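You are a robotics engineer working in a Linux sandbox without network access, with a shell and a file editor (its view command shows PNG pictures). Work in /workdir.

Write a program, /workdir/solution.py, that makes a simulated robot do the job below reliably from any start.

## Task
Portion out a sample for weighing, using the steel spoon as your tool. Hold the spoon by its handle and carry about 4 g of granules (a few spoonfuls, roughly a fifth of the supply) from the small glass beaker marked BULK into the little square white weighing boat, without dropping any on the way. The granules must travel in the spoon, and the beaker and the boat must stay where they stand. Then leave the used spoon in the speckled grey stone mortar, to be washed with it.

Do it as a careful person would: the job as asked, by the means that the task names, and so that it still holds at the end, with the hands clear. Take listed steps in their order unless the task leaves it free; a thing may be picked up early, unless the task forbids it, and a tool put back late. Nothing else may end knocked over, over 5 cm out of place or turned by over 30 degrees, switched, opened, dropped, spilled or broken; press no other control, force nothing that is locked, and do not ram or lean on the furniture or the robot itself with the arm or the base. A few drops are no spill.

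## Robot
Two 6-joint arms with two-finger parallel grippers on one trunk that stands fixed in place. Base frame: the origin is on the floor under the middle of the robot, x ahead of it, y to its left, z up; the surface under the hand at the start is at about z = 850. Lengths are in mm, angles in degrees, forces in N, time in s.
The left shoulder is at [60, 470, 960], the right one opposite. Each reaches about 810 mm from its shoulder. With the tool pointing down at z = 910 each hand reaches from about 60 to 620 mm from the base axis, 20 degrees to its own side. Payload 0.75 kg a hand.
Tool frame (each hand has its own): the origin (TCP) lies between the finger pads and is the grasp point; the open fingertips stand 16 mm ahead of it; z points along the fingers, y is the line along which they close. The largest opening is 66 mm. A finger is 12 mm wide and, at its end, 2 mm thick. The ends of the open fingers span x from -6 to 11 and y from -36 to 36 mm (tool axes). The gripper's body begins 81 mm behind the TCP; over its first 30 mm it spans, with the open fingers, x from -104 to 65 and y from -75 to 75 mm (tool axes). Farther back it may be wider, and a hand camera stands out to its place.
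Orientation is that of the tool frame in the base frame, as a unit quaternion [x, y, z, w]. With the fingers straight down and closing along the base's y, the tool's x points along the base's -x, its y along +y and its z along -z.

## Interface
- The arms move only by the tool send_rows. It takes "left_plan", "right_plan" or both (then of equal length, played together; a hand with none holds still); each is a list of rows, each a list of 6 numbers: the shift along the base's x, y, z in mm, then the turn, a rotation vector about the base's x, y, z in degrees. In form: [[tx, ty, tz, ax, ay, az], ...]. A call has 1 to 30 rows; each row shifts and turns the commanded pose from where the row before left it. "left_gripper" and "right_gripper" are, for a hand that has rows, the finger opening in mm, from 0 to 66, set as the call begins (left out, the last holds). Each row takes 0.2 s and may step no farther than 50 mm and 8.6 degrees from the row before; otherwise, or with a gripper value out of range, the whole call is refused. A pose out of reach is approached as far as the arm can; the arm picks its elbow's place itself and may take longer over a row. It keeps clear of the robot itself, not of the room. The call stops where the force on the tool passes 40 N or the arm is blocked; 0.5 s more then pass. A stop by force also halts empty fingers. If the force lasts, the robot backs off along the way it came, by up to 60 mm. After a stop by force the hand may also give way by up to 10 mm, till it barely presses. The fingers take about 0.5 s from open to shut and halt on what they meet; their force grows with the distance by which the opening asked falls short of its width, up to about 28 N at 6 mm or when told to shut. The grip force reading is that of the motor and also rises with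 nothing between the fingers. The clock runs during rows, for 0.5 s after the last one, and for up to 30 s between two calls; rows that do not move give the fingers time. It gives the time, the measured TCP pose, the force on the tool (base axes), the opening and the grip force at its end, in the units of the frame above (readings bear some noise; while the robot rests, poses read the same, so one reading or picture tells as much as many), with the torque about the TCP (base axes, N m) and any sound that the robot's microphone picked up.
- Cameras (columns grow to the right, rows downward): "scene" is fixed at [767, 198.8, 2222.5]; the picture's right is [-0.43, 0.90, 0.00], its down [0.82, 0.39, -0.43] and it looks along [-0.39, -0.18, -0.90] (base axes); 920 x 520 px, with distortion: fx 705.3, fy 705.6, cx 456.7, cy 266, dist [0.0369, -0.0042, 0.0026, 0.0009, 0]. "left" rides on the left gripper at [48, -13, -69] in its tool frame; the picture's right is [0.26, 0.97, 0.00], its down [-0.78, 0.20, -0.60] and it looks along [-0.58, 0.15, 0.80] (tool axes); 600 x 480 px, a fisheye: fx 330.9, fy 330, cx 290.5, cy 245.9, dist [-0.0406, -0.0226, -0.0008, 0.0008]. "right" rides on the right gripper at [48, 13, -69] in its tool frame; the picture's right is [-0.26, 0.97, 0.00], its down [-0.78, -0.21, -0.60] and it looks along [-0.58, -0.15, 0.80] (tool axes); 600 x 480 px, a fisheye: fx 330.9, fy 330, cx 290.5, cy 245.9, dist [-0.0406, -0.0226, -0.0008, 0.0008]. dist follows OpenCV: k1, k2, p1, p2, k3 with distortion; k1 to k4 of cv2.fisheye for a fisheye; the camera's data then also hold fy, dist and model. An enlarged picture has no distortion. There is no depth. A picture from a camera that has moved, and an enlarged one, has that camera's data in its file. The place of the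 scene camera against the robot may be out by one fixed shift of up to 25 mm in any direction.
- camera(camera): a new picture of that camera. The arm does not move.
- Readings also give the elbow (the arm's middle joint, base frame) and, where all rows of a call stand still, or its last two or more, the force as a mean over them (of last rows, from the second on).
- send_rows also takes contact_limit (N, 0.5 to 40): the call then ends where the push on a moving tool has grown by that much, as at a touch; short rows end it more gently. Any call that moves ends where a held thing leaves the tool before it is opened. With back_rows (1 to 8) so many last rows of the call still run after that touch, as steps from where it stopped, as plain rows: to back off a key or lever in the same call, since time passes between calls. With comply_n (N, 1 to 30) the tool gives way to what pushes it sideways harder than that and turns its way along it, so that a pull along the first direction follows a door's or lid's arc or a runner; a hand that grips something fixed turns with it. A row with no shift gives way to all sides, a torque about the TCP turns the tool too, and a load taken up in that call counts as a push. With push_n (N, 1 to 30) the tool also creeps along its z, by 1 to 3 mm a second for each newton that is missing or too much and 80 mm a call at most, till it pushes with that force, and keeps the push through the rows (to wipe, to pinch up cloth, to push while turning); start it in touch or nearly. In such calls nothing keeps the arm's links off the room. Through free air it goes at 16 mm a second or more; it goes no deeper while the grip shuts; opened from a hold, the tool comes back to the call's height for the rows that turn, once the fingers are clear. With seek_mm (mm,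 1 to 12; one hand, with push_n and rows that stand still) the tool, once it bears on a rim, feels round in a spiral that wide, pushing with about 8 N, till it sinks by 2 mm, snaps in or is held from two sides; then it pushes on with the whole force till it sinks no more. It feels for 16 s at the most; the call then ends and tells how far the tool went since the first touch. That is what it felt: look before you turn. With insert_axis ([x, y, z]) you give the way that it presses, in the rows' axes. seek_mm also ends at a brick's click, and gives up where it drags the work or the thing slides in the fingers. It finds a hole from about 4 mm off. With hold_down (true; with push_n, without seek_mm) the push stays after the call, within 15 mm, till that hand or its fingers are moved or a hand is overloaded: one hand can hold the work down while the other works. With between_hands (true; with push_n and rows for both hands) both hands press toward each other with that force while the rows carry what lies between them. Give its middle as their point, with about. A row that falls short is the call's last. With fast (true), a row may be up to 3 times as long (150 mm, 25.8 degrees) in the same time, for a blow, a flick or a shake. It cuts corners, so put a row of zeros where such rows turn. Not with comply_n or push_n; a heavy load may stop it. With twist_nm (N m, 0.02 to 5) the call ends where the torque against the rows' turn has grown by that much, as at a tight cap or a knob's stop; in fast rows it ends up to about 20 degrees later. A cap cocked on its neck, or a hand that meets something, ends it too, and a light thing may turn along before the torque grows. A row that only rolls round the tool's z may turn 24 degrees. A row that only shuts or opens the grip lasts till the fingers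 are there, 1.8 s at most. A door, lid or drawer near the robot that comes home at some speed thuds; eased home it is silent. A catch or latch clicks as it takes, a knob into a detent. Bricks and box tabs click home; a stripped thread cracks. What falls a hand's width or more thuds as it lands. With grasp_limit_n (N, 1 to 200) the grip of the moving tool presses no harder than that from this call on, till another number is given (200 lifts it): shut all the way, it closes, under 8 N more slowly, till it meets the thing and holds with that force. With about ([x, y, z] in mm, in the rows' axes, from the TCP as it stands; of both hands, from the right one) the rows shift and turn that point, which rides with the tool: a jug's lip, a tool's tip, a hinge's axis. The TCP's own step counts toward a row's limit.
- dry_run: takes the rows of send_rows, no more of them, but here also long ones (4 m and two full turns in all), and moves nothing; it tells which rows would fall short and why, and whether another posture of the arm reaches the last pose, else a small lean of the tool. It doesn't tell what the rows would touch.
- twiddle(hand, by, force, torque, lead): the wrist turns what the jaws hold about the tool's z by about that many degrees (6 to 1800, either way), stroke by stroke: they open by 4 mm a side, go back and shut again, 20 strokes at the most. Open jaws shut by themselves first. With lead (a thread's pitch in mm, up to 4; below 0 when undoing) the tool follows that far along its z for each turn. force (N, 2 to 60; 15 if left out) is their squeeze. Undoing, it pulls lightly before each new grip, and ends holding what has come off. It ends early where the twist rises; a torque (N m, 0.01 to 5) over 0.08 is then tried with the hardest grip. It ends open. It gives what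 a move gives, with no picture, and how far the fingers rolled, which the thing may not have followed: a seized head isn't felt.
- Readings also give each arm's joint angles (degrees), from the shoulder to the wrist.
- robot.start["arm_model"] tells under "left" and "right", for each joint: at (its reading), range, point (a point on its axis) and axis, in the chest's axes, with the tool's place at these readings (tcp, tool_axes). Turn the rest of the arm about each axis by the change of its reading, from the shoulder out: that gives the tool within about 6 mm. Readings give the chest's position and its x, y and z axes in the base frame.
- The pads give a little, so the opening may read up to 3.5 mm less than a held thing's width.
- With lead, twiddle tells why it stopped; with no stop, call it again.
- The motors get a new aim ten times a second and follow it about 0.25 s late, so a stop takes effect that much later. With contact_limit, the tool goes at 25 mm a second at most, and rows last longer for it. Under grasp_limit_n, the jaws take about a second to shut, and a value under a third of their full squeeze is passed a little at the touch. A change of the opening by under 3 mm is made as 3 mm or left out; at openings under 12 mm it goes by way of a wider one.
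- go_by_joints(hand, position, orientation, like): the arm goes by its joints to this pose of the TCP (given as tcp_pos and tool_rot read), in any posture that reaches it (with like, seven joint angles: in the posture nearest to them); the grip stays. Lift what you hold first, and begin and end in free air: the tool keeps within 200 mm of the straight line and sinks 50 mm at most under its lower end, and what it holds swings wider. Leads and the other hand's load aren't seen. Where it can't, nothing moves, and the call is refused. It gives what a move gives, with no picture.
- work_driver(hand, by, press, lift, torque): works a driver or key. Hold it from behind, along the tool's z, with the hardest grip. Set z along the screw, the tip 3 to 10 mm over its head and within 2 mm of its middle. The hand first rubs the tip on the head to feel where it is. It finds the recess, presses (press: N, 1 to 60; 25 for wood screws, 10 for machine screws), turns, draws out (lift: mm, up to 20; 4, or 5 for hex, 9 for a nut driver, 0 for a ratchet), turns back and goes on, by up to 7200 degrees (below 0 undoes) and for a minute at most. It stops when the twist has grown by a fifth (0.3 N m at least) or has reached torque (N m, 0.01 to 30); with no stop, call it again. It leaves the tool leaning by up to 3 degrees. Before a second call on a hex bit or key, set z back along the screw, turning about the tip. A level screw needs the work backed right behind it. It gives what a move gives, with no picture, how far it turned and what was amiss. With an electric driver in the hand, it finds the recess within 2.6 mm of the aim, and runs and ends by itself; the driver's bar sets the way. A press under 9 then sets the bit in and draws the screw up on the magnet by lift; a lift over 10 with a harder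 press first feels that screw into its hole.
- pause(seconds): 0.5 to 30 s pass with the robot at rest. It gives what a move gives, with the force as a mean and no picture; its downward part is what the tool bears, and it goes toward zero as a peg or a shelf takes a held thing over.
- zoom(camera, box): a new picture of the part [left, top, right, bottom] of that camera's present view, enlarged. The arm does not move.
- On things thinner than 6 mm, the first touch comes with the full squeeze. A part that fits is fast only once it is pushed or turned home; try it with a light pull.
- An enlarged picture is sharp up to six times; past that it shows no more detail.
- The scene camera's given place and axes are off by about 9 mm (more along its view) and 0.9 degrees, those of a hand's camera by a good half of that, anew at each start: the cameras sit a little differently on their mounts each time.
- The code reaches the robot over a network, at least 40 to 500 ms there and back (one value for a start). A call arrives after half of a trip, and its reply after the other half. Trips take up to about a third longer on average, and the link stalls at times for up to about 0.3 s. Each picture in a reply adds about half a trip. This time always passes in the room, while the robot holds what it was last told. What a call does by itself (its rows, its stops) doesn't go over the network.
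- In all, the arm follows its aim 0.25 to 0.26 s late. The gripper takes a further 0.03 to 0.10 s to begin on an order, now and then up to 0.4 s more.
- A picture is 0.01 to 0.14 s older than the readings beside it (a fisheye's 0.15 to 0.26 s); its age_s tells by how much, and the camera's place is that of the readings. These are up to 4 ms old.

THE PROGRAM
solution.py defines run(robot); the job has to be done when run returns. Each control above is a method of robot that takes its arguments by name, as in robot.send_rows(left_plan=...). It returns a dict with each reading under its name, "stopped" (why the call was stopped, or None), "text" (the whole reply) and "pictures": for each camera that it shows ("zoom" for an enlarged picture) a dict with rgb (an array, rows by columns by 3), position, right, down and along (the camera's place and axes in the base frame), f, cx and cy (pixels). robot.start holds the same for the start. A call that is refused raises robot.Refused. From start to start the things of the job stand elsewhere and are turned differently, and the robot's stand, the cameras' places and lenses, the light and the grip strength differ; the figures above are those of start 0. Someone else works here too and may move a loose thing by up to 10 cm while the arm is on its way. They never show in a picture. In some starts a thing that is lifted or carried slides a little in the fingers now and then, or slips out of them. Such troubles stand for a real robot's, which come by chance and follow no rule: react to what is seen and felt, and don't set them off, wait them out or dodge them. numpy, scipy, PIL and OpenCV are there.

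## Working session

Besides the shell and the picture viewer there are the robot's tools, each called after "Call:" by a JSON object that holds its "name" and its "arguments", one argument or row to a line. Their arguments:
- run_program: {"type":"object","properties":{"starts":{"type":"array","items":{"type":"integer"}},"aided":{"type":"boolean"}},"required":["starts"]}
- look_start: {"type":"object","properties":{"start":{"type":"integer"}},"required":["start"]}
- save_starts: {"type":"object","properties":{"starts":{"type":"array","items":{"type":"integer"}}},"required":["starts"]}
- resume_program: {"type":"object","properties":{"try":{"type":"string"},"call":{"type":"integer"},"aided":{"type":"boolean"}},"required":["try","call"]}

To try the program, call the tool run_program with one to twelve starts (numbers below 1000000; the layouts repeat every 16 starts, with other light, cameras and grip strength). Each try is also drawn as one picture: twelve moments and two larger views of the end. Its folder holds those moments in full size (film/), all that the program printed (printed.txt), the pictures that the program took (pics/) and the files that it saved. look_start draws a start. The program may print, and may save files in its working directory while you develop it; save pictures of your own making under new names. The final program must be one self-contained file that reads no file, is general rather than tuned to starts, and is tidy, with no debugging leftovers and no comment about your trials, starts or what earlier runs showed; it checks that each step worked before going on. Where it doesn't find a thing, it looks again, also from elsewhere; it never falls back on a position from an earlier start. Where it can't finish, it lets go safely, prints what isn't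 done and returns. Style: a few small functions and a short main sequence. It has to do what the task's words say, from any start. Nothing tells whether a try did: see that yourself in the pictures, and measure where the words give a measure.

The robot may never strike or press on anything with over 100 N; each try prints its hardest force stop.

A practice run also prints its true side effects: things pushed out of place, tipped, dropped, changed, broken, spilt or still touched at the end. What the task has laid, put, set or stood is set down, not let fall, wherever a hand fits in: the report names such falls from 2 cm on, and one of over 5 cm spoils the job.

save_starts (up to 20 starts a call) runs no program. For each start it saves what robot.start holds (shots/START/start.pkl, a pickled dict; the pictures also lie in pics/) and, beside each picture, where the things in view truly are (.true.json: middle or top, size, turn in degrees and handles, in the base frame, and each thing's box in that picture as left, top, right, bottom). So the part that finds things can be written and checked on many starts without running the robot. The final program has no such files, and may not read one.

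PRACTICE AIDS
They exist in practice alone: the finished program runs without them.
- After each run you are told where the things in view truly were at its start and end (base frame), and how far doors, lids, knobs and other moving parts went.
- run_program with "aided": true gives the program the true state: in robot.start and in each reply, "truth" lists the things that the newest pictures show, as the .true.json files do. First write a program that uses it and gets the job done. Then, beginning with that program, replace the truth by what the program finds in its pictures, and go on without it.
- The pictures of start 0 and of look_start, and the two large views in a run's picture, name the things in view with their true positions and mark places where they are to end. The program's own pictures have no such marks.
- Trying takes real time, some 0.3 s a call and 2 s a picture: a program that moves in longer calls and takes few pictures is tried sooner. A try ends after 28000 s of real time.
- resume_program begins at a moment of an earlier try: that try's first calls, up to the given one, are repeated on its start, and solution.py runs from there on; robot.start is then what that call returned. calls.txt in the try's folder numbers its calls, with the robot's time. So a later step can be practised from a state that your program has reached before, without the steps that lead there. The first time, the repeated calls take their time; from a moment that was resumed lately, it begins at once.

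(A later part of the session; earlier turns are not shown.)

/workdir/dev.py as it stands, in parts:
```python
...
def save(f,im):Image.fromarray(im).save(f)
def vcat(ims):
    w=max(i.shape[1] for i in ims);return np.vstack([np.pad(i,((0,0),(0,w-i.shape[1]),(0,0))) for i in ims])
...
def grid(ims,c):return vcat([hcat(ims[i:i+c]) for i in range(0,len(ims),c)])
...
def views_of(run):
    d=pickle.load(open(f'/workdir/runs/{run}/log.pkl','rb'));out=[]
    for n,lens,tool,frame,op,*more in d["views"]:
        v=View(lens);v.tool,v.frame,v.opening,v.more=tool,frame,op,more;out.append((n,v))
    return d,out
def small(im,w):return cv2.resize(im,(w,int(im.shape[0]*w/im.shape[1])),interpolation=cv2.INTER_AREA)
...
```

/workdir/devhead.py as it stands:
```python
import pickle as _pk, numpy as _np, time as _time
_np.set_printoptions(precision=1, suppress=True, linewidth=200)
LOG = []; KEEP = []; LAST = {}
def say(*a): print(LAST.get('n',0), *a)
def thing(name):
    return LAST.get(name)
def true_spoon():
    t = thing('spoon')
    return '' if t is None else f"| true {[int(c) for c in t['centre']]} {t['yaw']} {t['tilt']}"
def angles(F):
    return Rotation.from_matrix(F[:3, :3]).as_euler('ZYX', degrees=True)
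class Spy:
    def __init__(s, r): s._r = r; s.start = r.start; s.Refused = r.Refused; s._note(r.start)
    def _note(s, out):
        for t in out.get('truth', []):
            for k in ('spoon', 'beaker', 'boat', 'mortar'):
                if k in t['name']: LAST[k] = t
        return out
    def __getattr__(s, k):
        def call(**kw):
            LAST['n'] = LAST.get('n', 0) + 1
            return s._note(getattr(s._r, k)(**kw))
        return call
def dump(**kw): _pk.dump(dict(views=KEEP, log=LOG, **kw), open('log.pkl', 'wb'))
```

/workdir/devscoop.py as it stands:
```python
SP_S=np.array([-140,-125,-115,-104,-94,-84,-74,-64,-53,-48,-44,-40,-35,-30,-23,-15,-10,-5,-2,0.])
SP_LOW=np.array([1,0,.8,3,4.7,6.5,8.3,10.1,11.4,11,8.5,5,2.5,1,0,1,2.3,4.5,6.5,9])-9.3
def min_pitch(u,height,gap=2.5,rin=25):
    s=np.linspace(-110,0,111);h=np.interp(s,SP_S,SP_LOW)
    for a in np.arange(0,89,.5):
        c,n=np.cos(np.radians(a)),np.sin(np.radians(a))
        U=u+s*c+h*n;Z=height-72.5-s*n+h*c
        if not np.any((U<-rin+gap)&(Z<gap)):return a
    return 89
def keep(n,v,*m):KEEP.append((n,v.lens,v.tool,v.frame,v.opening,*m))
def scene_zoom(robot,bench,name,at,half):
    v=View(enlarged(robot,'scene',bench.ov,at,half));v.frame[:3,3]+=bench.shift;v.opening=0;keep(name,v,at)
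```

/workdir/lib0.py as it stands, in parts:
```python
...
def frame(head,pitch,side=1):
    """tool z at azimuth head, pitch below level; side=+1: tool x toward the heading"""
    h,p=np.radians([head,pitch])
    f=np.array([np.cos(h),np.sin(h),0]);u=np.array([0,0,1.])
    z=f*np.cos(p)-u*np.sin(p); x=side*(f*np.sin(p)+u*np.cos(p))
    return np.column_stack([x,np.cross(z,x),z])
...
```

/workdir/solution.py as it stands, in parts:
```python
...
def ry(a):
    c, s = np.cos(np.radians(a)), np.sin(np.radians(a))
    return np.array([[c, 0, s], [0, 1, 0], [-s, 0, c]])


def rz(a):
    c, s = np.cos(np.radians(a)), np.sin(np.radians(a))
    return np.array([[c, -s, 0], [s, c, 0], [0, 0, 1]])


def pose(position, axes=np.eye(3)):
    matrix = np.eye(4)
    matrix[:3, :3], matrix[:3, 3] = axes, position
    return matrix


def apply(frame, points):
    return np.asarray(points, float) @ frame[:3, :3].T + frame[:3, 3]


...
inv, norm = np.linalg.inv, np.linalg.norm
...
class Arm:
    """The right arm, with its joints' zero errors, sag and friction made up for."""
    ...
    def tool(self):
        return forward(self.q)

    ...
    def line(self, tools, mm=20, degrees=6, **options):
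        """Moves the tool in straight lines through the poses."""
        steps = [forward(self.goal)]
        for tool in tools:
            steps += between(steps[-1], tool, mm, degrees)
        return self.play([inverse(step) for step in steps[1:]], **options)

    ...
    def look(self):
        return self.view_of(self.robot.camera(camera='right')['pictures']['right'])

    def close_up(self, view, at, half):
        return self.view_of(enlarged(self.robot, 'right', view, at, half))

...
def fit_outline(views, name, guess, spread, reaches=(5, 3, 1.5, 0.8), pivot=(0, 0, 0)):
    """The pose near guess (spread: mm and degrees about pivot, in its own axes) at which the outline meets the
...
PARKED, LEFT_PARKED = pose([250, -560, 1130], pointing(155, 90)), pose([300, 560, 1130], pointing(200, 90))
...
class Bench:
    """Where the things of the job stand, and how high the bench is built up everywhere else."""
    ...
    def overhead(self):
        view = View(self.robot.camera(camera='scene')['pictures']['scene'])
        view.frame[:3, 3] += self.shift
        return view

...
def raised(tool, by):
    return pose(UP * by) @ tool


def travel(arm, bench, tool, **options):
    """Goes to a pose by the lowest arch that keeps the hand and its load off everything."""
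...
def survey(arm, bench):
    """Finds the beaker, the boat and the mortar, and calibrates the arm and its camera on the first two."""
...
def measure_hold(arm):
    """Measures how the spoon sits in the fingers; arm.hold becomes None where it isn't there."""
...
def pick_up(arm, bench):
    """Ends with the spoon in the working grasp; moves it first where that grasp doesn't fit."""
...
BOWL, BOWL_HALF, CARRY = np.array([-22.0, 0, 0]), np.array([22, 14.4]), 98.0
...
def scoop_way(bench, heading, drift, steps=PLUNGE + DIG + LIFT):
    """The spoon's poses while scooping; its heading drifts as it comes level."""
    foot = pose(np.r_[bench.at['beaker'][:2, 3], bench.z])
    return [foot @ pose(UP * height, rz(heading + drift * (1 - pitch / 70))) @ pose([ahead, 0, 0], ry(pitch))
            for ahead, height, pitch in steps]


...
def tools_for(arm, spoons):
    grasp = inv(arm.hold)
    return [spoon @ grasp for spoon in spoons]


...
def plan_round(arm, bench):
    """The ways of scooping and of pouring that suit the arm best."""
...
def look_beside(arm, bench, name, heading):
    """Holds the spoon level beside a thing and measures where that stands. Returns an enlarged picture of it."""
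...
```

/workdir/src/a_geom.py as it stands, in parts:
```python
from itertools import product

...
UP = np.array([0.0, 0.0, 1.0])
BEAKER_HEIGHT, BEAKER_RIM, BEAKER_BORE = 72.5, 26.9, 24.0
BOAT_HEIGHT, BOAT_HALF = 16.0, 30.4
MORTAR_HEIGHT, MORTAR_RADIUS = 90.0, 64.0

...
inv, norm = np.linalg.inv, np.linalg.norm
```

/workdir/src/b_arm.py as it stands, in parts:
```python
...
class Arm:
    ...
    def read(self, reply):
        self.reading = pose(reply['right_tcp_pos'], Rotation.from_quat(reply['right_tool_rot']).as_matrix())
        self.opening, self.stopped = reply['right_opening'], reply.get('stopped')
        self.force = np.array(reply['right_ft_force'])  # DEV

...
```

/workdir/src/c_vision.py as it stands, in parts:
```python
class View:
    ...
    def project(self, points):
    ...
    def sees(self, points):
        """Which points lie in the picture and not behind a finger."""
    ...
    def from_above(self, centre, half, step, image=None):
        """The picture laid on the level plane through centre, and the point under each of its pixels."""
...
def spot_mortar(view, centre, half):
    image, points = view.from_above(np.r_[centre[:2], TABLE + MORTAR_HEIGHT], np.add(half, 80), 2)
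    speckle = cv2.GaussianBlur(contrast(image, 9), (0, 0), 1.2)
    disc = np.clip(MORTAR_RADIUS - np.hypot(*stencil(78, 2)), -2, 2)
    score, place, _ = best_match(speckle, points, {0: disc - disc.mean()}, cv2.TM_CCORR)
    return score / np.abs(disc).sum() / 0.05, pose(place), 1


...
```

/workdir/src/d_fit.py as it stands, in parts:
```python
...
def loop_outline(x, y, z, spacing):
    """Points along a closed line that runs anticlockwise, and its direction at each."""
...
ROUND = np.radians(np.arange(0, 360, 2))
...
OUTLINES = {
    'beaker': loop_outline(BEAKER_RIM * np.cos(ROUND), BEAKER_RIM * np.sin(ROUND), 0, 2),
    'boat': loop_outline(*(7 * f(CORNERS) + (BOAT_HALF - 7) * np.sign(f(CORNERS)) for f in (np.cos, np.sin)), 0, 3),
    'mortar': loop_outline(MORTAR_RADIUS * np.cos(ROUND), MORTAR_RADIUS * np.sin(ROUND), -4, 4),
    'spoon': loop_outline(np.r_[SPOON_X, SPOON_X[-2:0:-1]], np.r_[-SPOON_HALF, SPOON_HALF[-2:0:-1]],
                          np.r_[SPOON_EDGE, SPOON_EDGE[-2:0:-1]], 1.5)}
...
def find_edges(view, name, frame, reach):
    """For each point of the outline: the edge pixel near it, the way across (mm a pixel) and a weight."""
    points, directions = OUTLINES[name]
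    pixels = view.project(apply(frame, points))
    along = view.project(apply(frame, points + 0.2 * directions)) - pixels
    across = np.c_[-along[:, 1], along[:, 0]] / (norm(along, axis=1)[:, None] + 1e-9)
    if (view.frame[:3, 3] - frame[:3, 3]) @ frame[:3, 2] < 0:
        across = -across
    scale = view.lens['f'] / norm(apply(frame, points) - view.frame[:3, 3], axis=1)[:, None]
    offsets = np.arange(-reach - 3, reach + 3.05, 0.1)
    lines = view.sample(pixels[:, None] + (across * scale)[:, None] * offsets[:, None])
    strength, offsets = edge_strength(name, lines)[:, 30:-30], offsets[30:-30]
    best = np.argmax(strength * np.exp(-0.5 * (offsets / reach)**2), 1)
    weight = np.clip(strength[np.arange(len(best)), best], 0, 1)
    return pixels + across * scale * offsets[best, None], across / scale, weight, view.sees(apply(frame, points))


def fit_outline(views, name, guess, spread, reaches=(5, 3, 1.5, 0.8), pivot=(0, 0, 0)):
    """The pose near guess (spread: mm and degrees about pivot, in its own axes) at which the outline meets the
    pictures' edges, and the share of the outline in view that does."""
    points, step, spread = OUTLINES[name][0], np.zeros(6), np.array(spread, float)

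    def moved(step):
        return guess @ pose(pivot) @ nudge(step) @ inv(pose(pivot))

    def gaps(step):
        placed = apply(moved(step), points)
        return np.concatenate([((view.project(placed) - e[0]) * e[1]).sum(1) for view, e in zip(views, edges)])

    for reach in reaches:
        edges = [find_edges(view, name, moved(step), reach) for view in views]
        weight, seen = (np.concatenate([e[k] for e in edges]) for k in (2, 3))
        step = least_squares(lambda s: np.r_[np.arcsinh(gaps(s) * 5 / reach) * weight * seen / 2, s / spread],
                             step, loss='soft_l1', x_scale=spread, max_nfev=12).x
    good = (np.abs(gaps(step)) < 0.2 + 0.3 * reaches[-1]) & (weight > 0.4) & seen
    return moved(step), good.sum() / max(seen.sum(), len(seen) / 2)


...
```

View /workdir/v/a.png

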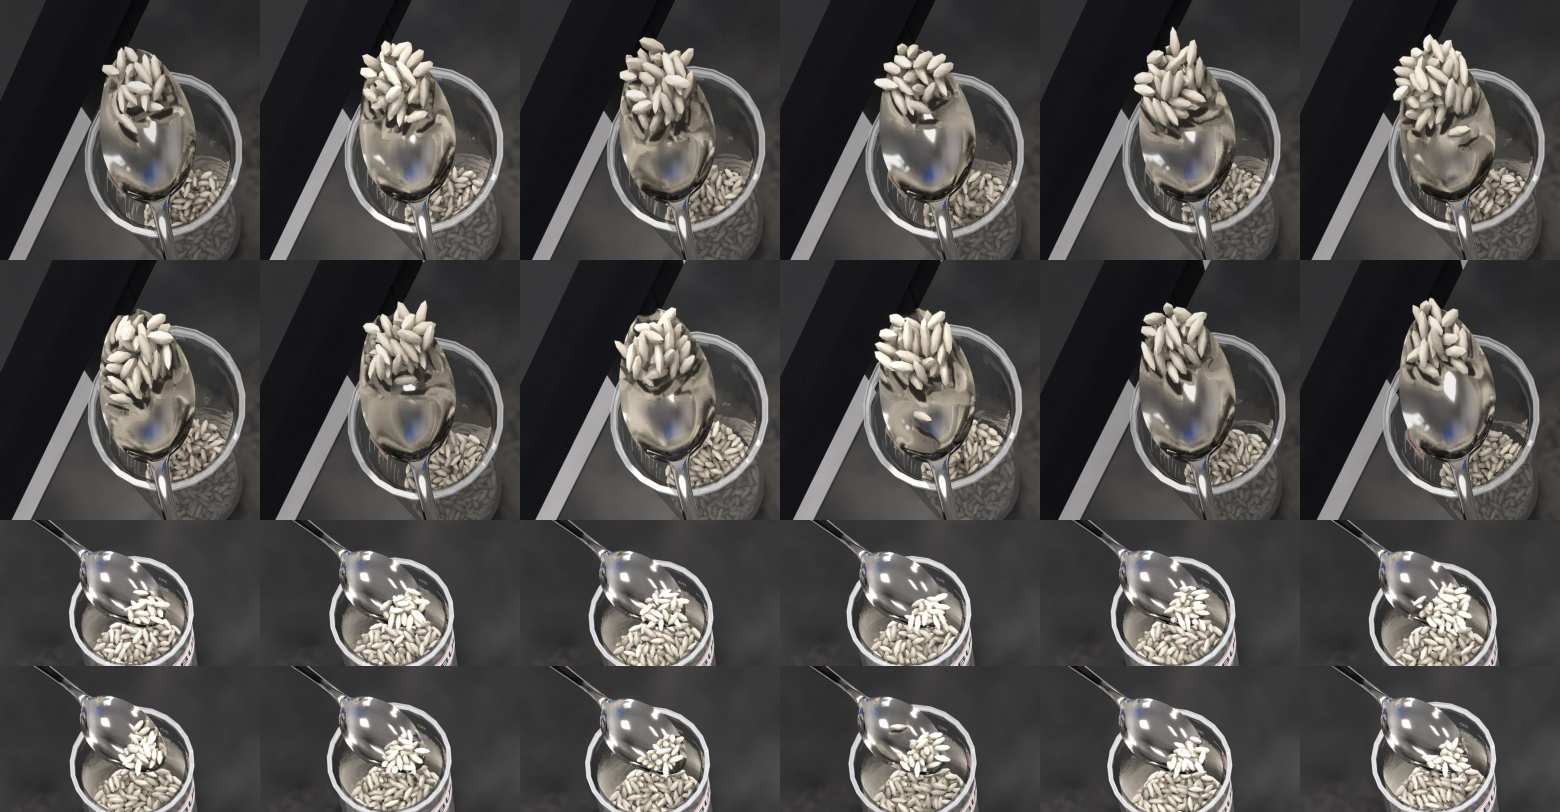

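```bash
cd /workdir; cat > exp12.py <<'EOF'
def run(robot):
    robot=Spy(robot);arm=Arm(robot);bench=Bench(robot)
    try:
        survey(arm,bench);bench.ov=bench.overhead()
        pick_up(arm,bench)
        sc,po=plan_round(arm,bench)
        look_beside(arm,bench,'beaker',sc[0]+sc[1]);measure_hold(arm)
        W=lambda steps:tools_for(arm,scoop_way(bench,*sc,steps))
        def load():v=arm.look();keep('load',arm.close_up(v,apply(v.tool@arm.hold,BOWL),24))
        for k,(back,shake) in enumerate([(-10,0),(-20,0),(-30,0),(-10,3),(-20,3),(-10,6)]):
            u0,low,u1=0,8,22.5
            p0=min_pitch(u0,low)
            travel(arm,bench,W([(0,95,p0)])[0])
            arm.line(W([(u0,42,p0)]),mm=10,rest=2)
            v=arm.look();v=arm.close_up(v,bench.at['beaker'][:3,3],45)
            F,sh=fit_outline([v],'beaker',bench.at['beaker'],[5,5,.3,.2,.2,5]);moved=rz(-sc[0])@(F-bench.at['beaker'])[:3,3]
            bench.at['beaker'][:3,3]=F[:3,3]
            dig=[(u,h,min_pitch(u,h)) for u,h in [(u0,low),((u0+u1)/2,low),(u1-5,low+1),(u1-2,low+4),(u1,20)]]
            lift=[(u1,h,min_pitch(u1,h)) for h in (28,36,44,52,60,68,76)]+[(18,90,0)]
            if k==0:say(dig,lift)
            arm.line(W(dig),mm=3,degrees=3,touching=True)
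            arm.line(W(lift),mm=4,degrees=3,rest=2);load()
            arm.line(W([(14,100-back*1.3,back)]),mm=6,degrees=3)
            if shake:
                T=W([(14+shake*s,100-back*1.3,back) for s in (1,-1,1,-1,1,-1,0)]);arm.line(T,mm=40)
            arm.line(W([(14,100,0)]),mm=6,degrees=3,rest=2);load()
            at=np.array([430+55*(k%2),-250+60*(k//2),bench.z])
            def S(d,h,p):return pose(at+rz(sc[0])@[d,0,h],rz(sc[0])@ry(p))
            arm.line(tools_for(arm,[S(0,100,0)]),mm=10,degrees=3)
            arm.line(tools_for(arm,[S(10,50,10),S(10,30,25),S(-15,30,60),S(-20,30,75)]),mm=4,degrees=3,rest=2)
            arm.line(tools_for(arm,[S(0,100,40)]))
        for k in range(3):
            at=np.array([457,-250+60*k,bench.z])
            travel(arm,bench,pose(at+[0,0,110],rz(sc[0]))@pose([40,70,0])@inv(arm.hold),rest=2)
        travel(arm,bench,raised(PARKED,0))
        for k in range(6):scene_zoom(robot,bench,'table',np.array([430+55*(k%2),-250+60*(k//2),bench.z]),60)
        scene_zoom(robot,bench,'all',np.array([457,-190,bench.z]),190)
    except Trouble as e: print(e)
    dump(at=bench.at,z=bench.z)
EOF
cat devhead.py src/*.py devscoop.py exp12.py > solution.py
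```

```text
(no output)
```

Call:
{"name": "run_program", "arguments": {
  "starts": [12],
  "aided": true
}}

```text
start 12: the program ran to its end; ended at 357 s after 170 calls; force stops 0; side effects: spilled 4 ml or g; scoop is still touched; something was spilt; picture: runs/024_start12/film.png
truly, at the start (base frame, mm): sampling spoon middle [381.0, -347.0, 857.0], turned 167.0 degrees; beaker middle [331.0, -251.0, 886.0], turned -83.0 degrees; weighing boat middle [379.0, -38.0, 858.0], turned -69.0 degrees; mortar middle [410.0, 92.0, 895.0], turned 1.0 degrees; bench towel middle [371.0, 698.0, 851.0], its own corners [[250.0, 849.0, 852.0], [258.0, 551.0, 852.0], [482.0, 552.0, 851.0], [473.0, 849.0, 851.0]], 100% lying open; granulate jar cap middle [548.0, -500.0, 927.0], turned -96.0 degrees; blister pouch middle [578.0, 520.0, 854.0], turned -96.0 degrees; granulate jar middle [548.0, -500.0, 891.0], turned -96.0 degrees; blister pouch middle [578.0, 630.0, 854.0], turned -91.0 degrees
truly, at the end (base frame, mm): sampling spoon middle [231.0, -552.0, 1108.0], turned 155.0 degrees; beaker middle [328.0, -251.0, 886.0], turned -79.0 degrees; weighing boat middle [379.0, -38.0, 858.0], turned -69.0 degrees; mortar middle [410.0, 92.0, 895.0], turned 1.0 degrees; bench towel middle [371.0, 698.0, 851.0], its own corners [[250.0, 849.0, 852.0], [258.0, 551.0, 852.0], [482.0, 552.0, 851.0], [473.0, 849.0, 851.0]], 100% lying open; granulate jar cap middle [548.0, -500.0, 927.0], turned -96.0 degrees; blister pouch middle [578.0, 520.0, 854.0], turned -96.0 degrees; blister pouch middle [578.0, 630.0, 854.0], turned -91.0 degrees; granulate jar middle [548.0, -500.0, 891.0], turned -96.0 degrees; release card middle [518.0, -720.0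, 851.0], turned -86.0 degrees; blister pouch middle [578.0, 740.0, 854.0], turned -86.0 degrees
truly, parts that move: prep bench fourth drawer slides from 0 (shut) to 380 (open) mm: 0 at the start, 0 to 0 on the way, 0 at the end
22 calibration 17 [ 0.   0.2 -0.3 -0.4  0.9 -0.4] [ 7.1  7.1 -4.7] [ 329.9 -252.7  921.9] [377.9 -39.3 865.4] 0.5
29 lying [ 377.8 -348.1  858.7] [167.6   0.   -2.5] 0.91 | true [381, -347, 857] 167.0 0
32 lying [ 390.4 -336.9  858.4] [-17.6  -0.3  14. ] 0.33 | true [331, -315, 857] 165.0 18
37 lying [ 218.  -394.   858.4] [-87.9  -0.5  15.1] 0.35 | true [331, -315, 857] 165.0 18
42 lying [ 327.6 -315.4  858.3] [164.7  -0.1  16.1] 0.92 | true [331, -315, 857] 165.0 18
45 lying [ 327.7 -315.7  858.4] [164.6  -0.   14.2] 0.86 | true [331, -315, 857] 165.0 18
50 touch 0 [ 0.9 -0.2  3.1] None [ 7.4  0.4 13.1]
51 shut (54, 0) 6.0 [0.8 0.3 2. ] | true [331, -315, 857] 165.0 18
55 held 1 0.9 open 6.0 pinch [ 0.1 -1.3 14.3] [-0.3 -0.7  2.1] mid [ 325.9 -318.4  909.9] [164.2  -0.6  16.3] | true [330, -317, 911] 165.0 18
55 plan (130, 0) (130, 0, 72, -45) [16.7 16.4 16.5] 145 91
58 beaker [ 0.1 -0.   0. ] 1.0 [331.0, -251.0, 886.0]
60 held 1 0.87 open 6.0 pinch [-0.1 -1.2 14. ] [-0.3 -0.8  2.5] mid [ 308.8 -312.   955.1] [130.1  -0.1   0.2] | true [312, -312, 956] 130.0 2
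64 [(0, 8, np.float64(71.5)), (11.25, 8, np.float64(64.5)), (17.5, 9, np.float64(60.0)), (20.5, 12, np.float64(57.0)), (22.5, 20, np.float64(51.5))] [(22.5, 28, np.float64(46.0)), (22.5, 36, np.float64(39.5)), (22.5, 44, np.float64(32.5)), (22.5, 52, np.float64(25.0)), (22.5, 60, np.float64(16.5)), (22.5, 68, np.float64(8.5)), (22.5, 76, np.float64(3.5)), (18, 90, 0)]
```

```bash
cd /workdir; python3 - <<'EOF'
exec(open('dev.py').read())
d,V=views_of('024_start12')
L=[small(v.rgb,260) for n,v in V if n=='load']
save('v/a.png',vcat([grid(L[0::2]+L[1::2],6)]+[v.rgb for n,v in V if n=='all']))
EOF
```

```text
(no output)
```

View /workdir/v/a.png

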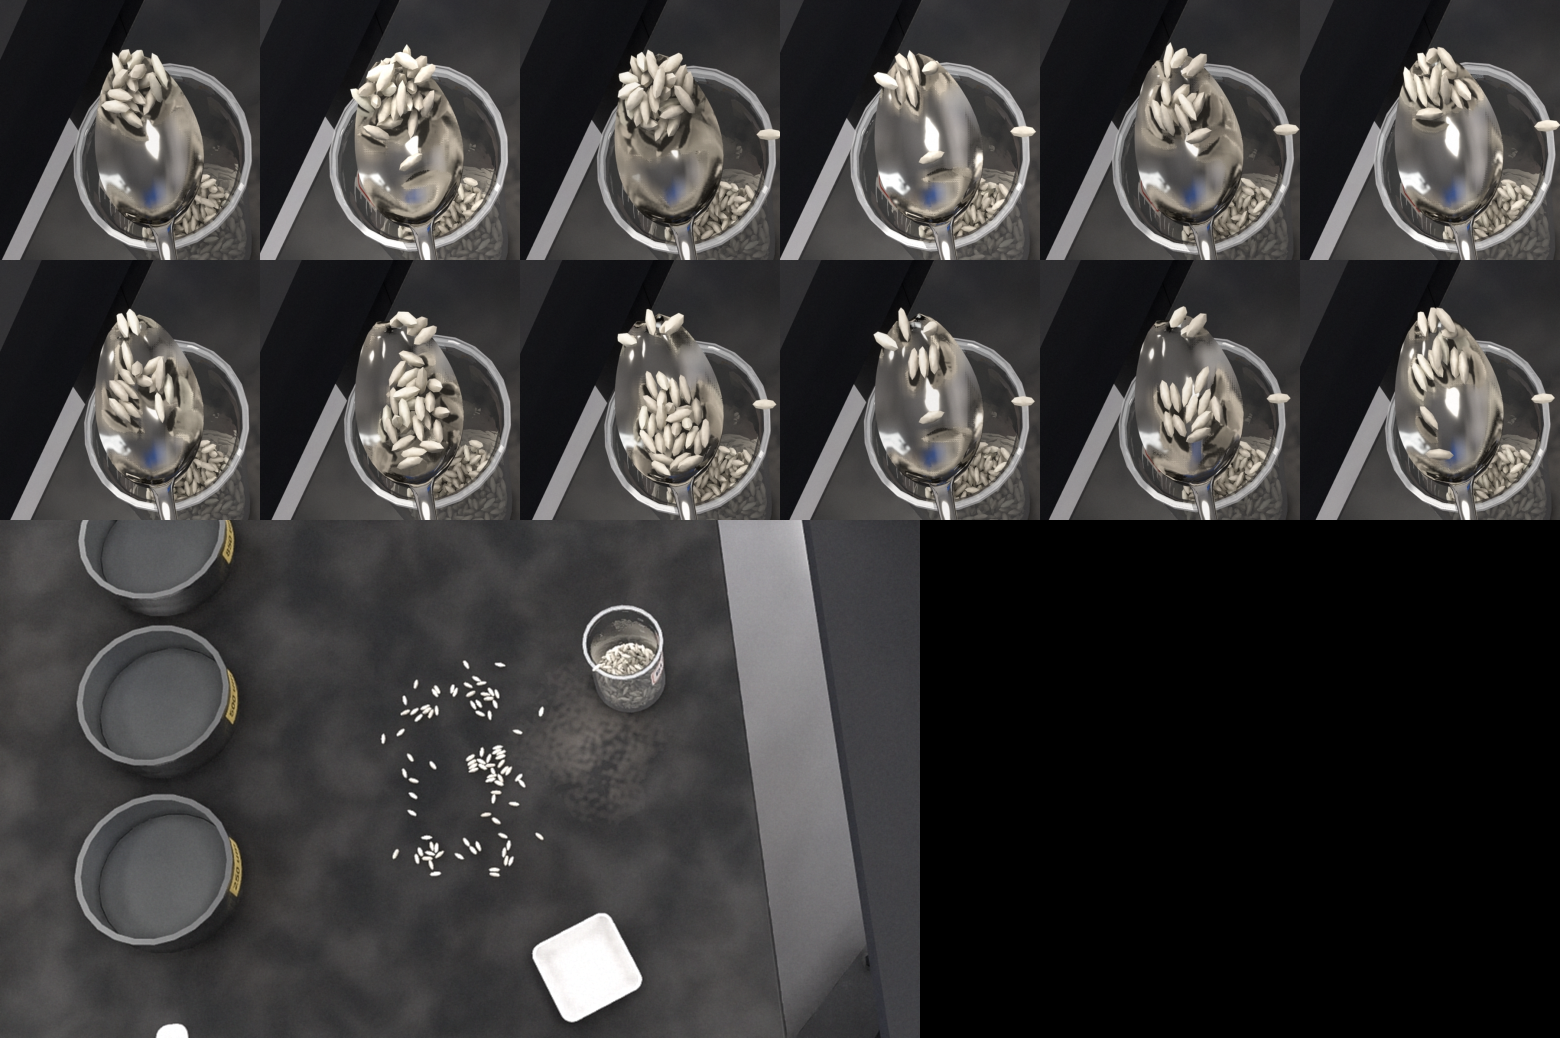

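```bash
cd /workdir; cat >> dev.py <<'EOF'
def count_on_table(v,centre,half,step=.25,exclude=()):
    im,P=v.from_above(np.array(centre,float),half,step)
    bg=cv2.medianBlur(im.astype(np.uint8),101).astype(np.float32);bg=np.minimum(bg,np.median(im)*1.5)
    top=np.percentile(im[im>np.median(im)+80],70)
    m=(im>bg+.42*(top-bg))
    for c,r in exclude:m&=norm(P[...,:2]-c[:2],axis=2)>r
    n,lab,st,_=cv2.connectedComponentsWithStats(m.astype(np.uint8));A=st[1:,4]*step**2;A=A[A>4]
    one=np.median(A[A<1.45*np.percentile(A,25)])
    return np.maximum(np.round(A/one),1).sum(),A.sum()/one,one,(m*255).astype(np.uint8)
EOF
python3 - <<'EOF'
exec(open('dev.py').read())
d,V=views_of('024_start12')
v=[v for n,v in V if n=='all'][0]
print(count_on_table(v,[460,-185,851],(60,100),exclude=[(d['at']['boat'][:3,3],60)])[:3])
# mortar outer profile from silhouettes
for run,off in (('020_start12',(409,90.7)),('020_start7',(256.5,123.7))):
    d,V=views_of(run)
    for R,z in ((64,-4),(65,-5)):
      OUTLINES['mortar']=loop_outline(R*np.cos(ROUND),R*np.sin(ROUND),z,4)
      fe=find_edges
      def find_edges(view,name,frame,reach):
        e=list(fe(view,name,frame,reach));p=apply(frame,OUTLINES[name][0]);out=(p-frame[:3,3])[:,:2]
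        e[3]=e[3]&((out*(view.frame[:3,3]-p)[:,:2]).sum(1)<0);return e
      for n,v in V:
        if n=='mortar':
            F,sh=fit_outline([v],'mortar',d['at']['mortar'],[10,10,.1,.05,.05,1],(14,9,5,3,2));print(R,F[:2,3]-off,round(F[2,3]-d['z'],1),round(sh,2),end=' | ')
      find_edges=fe;print()
EOF
```

```text
(np.float64(88.0), np.float64(87.69337979094077), np.float64(17.9375))
64 [ 0.84 -2.53] 90.0 0.41 | 64 [4.37 2.23] 90.0 0.59 | 64 [24.99  9.22] 90.0 0.47 | 64 [ 1.84 -2.38] 90.0 0.5 | 
65 [ 1.06 -1.32] 90.0 0.44 | 65 [4.21 2.69] 90.0 0.63 | 65 [26.54  9.83] 90.0 0.52 | 65 [ 1.54 -1.19] 90.0 0.47 | 
64 [ 0.97 -1.92] 90.0 0.42 | 64 [3.91 5.18] 90.0 0.56 | 64 [6.12 5.98] 90.0 0.54 | 64 [-0.94  4.38] 90.0 0.5 | 
65 [ 0.48 -0.86] 90.0 0.4 | 65 [3.46 5.56] 90.0 0.58 | 65 [6.65 5.43] 90.0 0.6 | 65 [-1.09  3.89] 90.0 0.55 | 
```

```bash
cd /workdir; python3 - <<'EOF'
exec(open('dev.py').read())
ims=[]
for run,off in (('020_start12',(409,90.7)),('020_start7',(256.5,123.7))):
    d,V=views_of(run)
    for n,v in V:
        if n=='mortar':
            im,P=v.from_above(np.r_[off,d['z']+88],85,.5,v.rgb);im=im.copy()
            for r in (51.5,64):
                for a in ROUND[::3]:cv2.circle(im,(int(170+2*r*np.cos(a)),int(170+2*r*np.sin(a))),1,(255,0,0),-1)
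            e=v.frame[:3,3]-np.r_[off,d['z']+88];cv2.putText(im,str(e.round()),(2,14),0,.5,(255,255,0))
            ims.append(im)
save('v/a.png',grid(ims,4))
EOF
```

```text
(no output)
```

View /workdir/v/a.png

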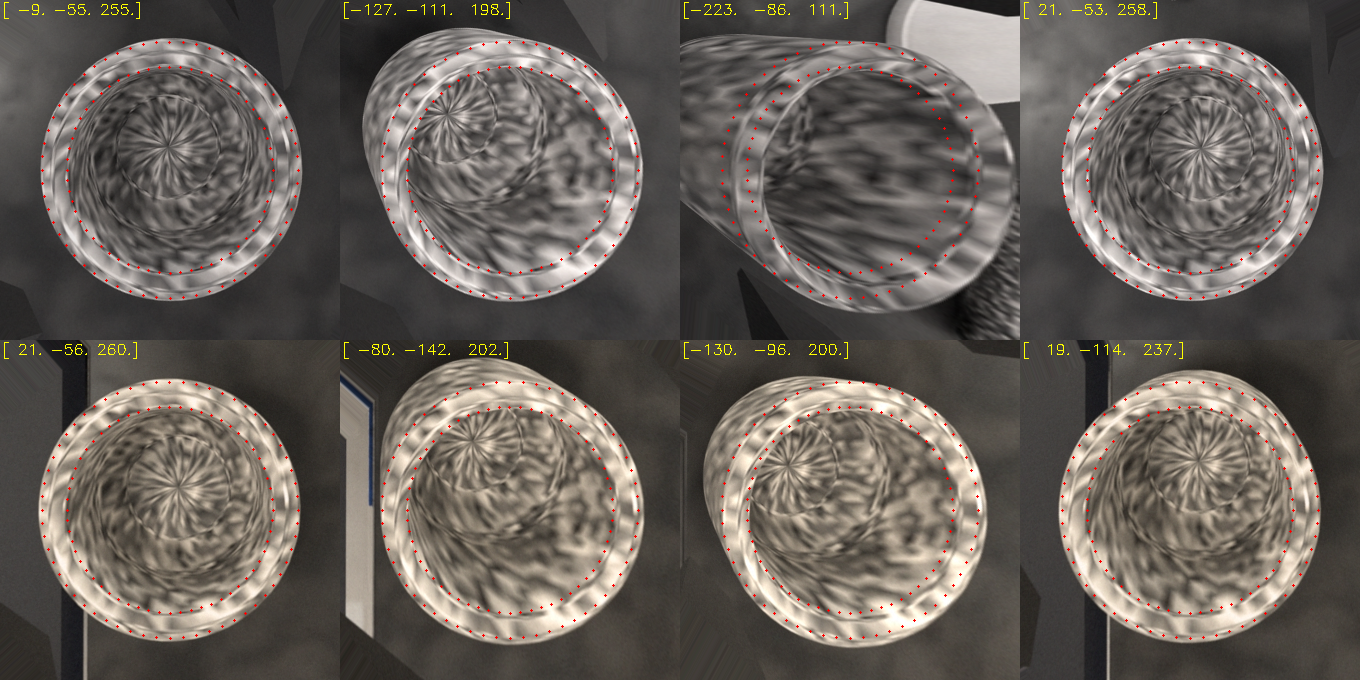

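```bash
cd /workdir; python3 - <<'EOF'
s=open('/workdir/src/d_fit.py').read()
s=s.replace("MORTAR_RADIUS * np.sin(ROUND), -4, 4)","MORTAR_RADIUS * np.sin(ROUND), 1, 3)")
s=s.replace('''    points, directions = OUTLINES[name]
    pixels = view.project(apply(frame, points))
    along = view.project(apply(frame, points + 0.2 * directions)) - pixels
''','''    points, directions = OUTLINES[name]
    placed = apply(frame, points)
    pixels, seen = view.project(placed), view.sees(placed)
    if name == 'mortar':
        seen &= ((placed - frame[:3, 3]) * (view.frame[:3, 3] - placed))[:, :2].sum(1) < 0
    along = view.project(apply(frame, points + 0.2 * directions)) - pixels
''').replace("norm(apply(frame, points) - view.frame[:3, 3], axis=1)","norm(placed - view.frame[:3, 3], axis=1)").replace("weight, view.sees(apply(frame, points))","weight, seen")
open('/workdir/src/d_fit.py','w').write(s)
s=open('/workdir/src/a_geom.py').read()
s=s.replace("MORTAR_HEIGHT, MORTAR_RADIUS = 90.0, 64.0","MORTAR_HEIGHT, MORTAR_RADIUS = 90.0, 64.7").replace("BEAKER_HEIGHT, BEAKER_RIM, BEAKER_BORE = 72.5, 26.9, 24.0","BEAKER_HEIGHT, BEAKER_RIM = 72.5, 26.9").replace("from itertools import product","from itertools import chain, product")
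open('/workdir/src/a_geom.py','w').write(s)
EOF
python3 - <<'EOF'
exec(open('dev.py').read())
for run,off in (('020_start12',(409,90.7)),('020_start7',(256.5,123.7))):
    d,V=views_of(run)
    for reaches in ((14,9,5,3,2),(14,9,5,3)):
      for n,v in V:
        if n=='mortar':
            F,sh=fit_outline([v],'mortar',d['at']['mortar'],[10,10,.1,.05,.05,1],reaches);print(F[:2,3]-off,round(F[2,3]-d['z'],1),round(sh,2),end=' | ')
      print()
      for n,v in V:
        if n=='mortar':
            F,sh=fit_outline([v],'mortar',pose([30,25,0])@d['at']['mortar'],[10,10,.1,.05,.05,1],reaches);print(F[:2,3]-off,round(sh,2),round(spot_mortar(v,d['at']['mortar'][:3,3],25)[0],2),end=' | ')
      print()
EOF
```

```text
[ 0.32 -1.09] 90.0 1.0 | [-1.47 -1.59] 90.0 1.0 | [8.83 3.09] 90.0 0.68 | [ 1.31 -1.06] 90.0 0.99 | 
[27.67 27.59] 0.27 2.54 | [32.51 26.53] 0.31 2.2 | [50.16 37.54] 0.38 1.21 | [30.76 31.41] 0.12 2.48 | 
[ 0.32 -1.08] 90.0 1.0 | [-1.47 -1.6 ] 90.0 1.0 | [8.71 3.13] 90.0 0.74 | [ 1.32 -1.07] 90.0 0.99 | 
[27.96 27.49] 0.29 2.54 | [31.88 26.52] 0.31 2.2 | [50.73 37.24] 0.38 1.21 | [30.5 31.5] 0.18 2.48 | 
[-0.22 -0.9 ] 90.1 0.97 | [ 0.05 -0.54] 90.0 0.98 | [0.7  1.43] 90.0 0.91 | [-0.22 -0.69] 90.0 0.98 | 
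[47.16 26.28] 0.31 2.1 | [44.97 25.41] 0.18 1.79 | [45.21 21.22] 0.22 2.1 | [41.13 20.84] 0.3 2.0 | 
[-0.24 -0.87] 90.1 0.96 | [ 0.06 -0.55] 90.0 1.0 | [0.71 1.45] 90.0 0.95 | [-0.22 -0.69] 90.0 0.98 | 
[46.36 26.1 ] 0.35 2.1 | [45.27 25.46] 0.21 1.79 | [44.21 20.64] 0.27 2.1 | [40.93 21.78] 0.3 2.0 | 
```

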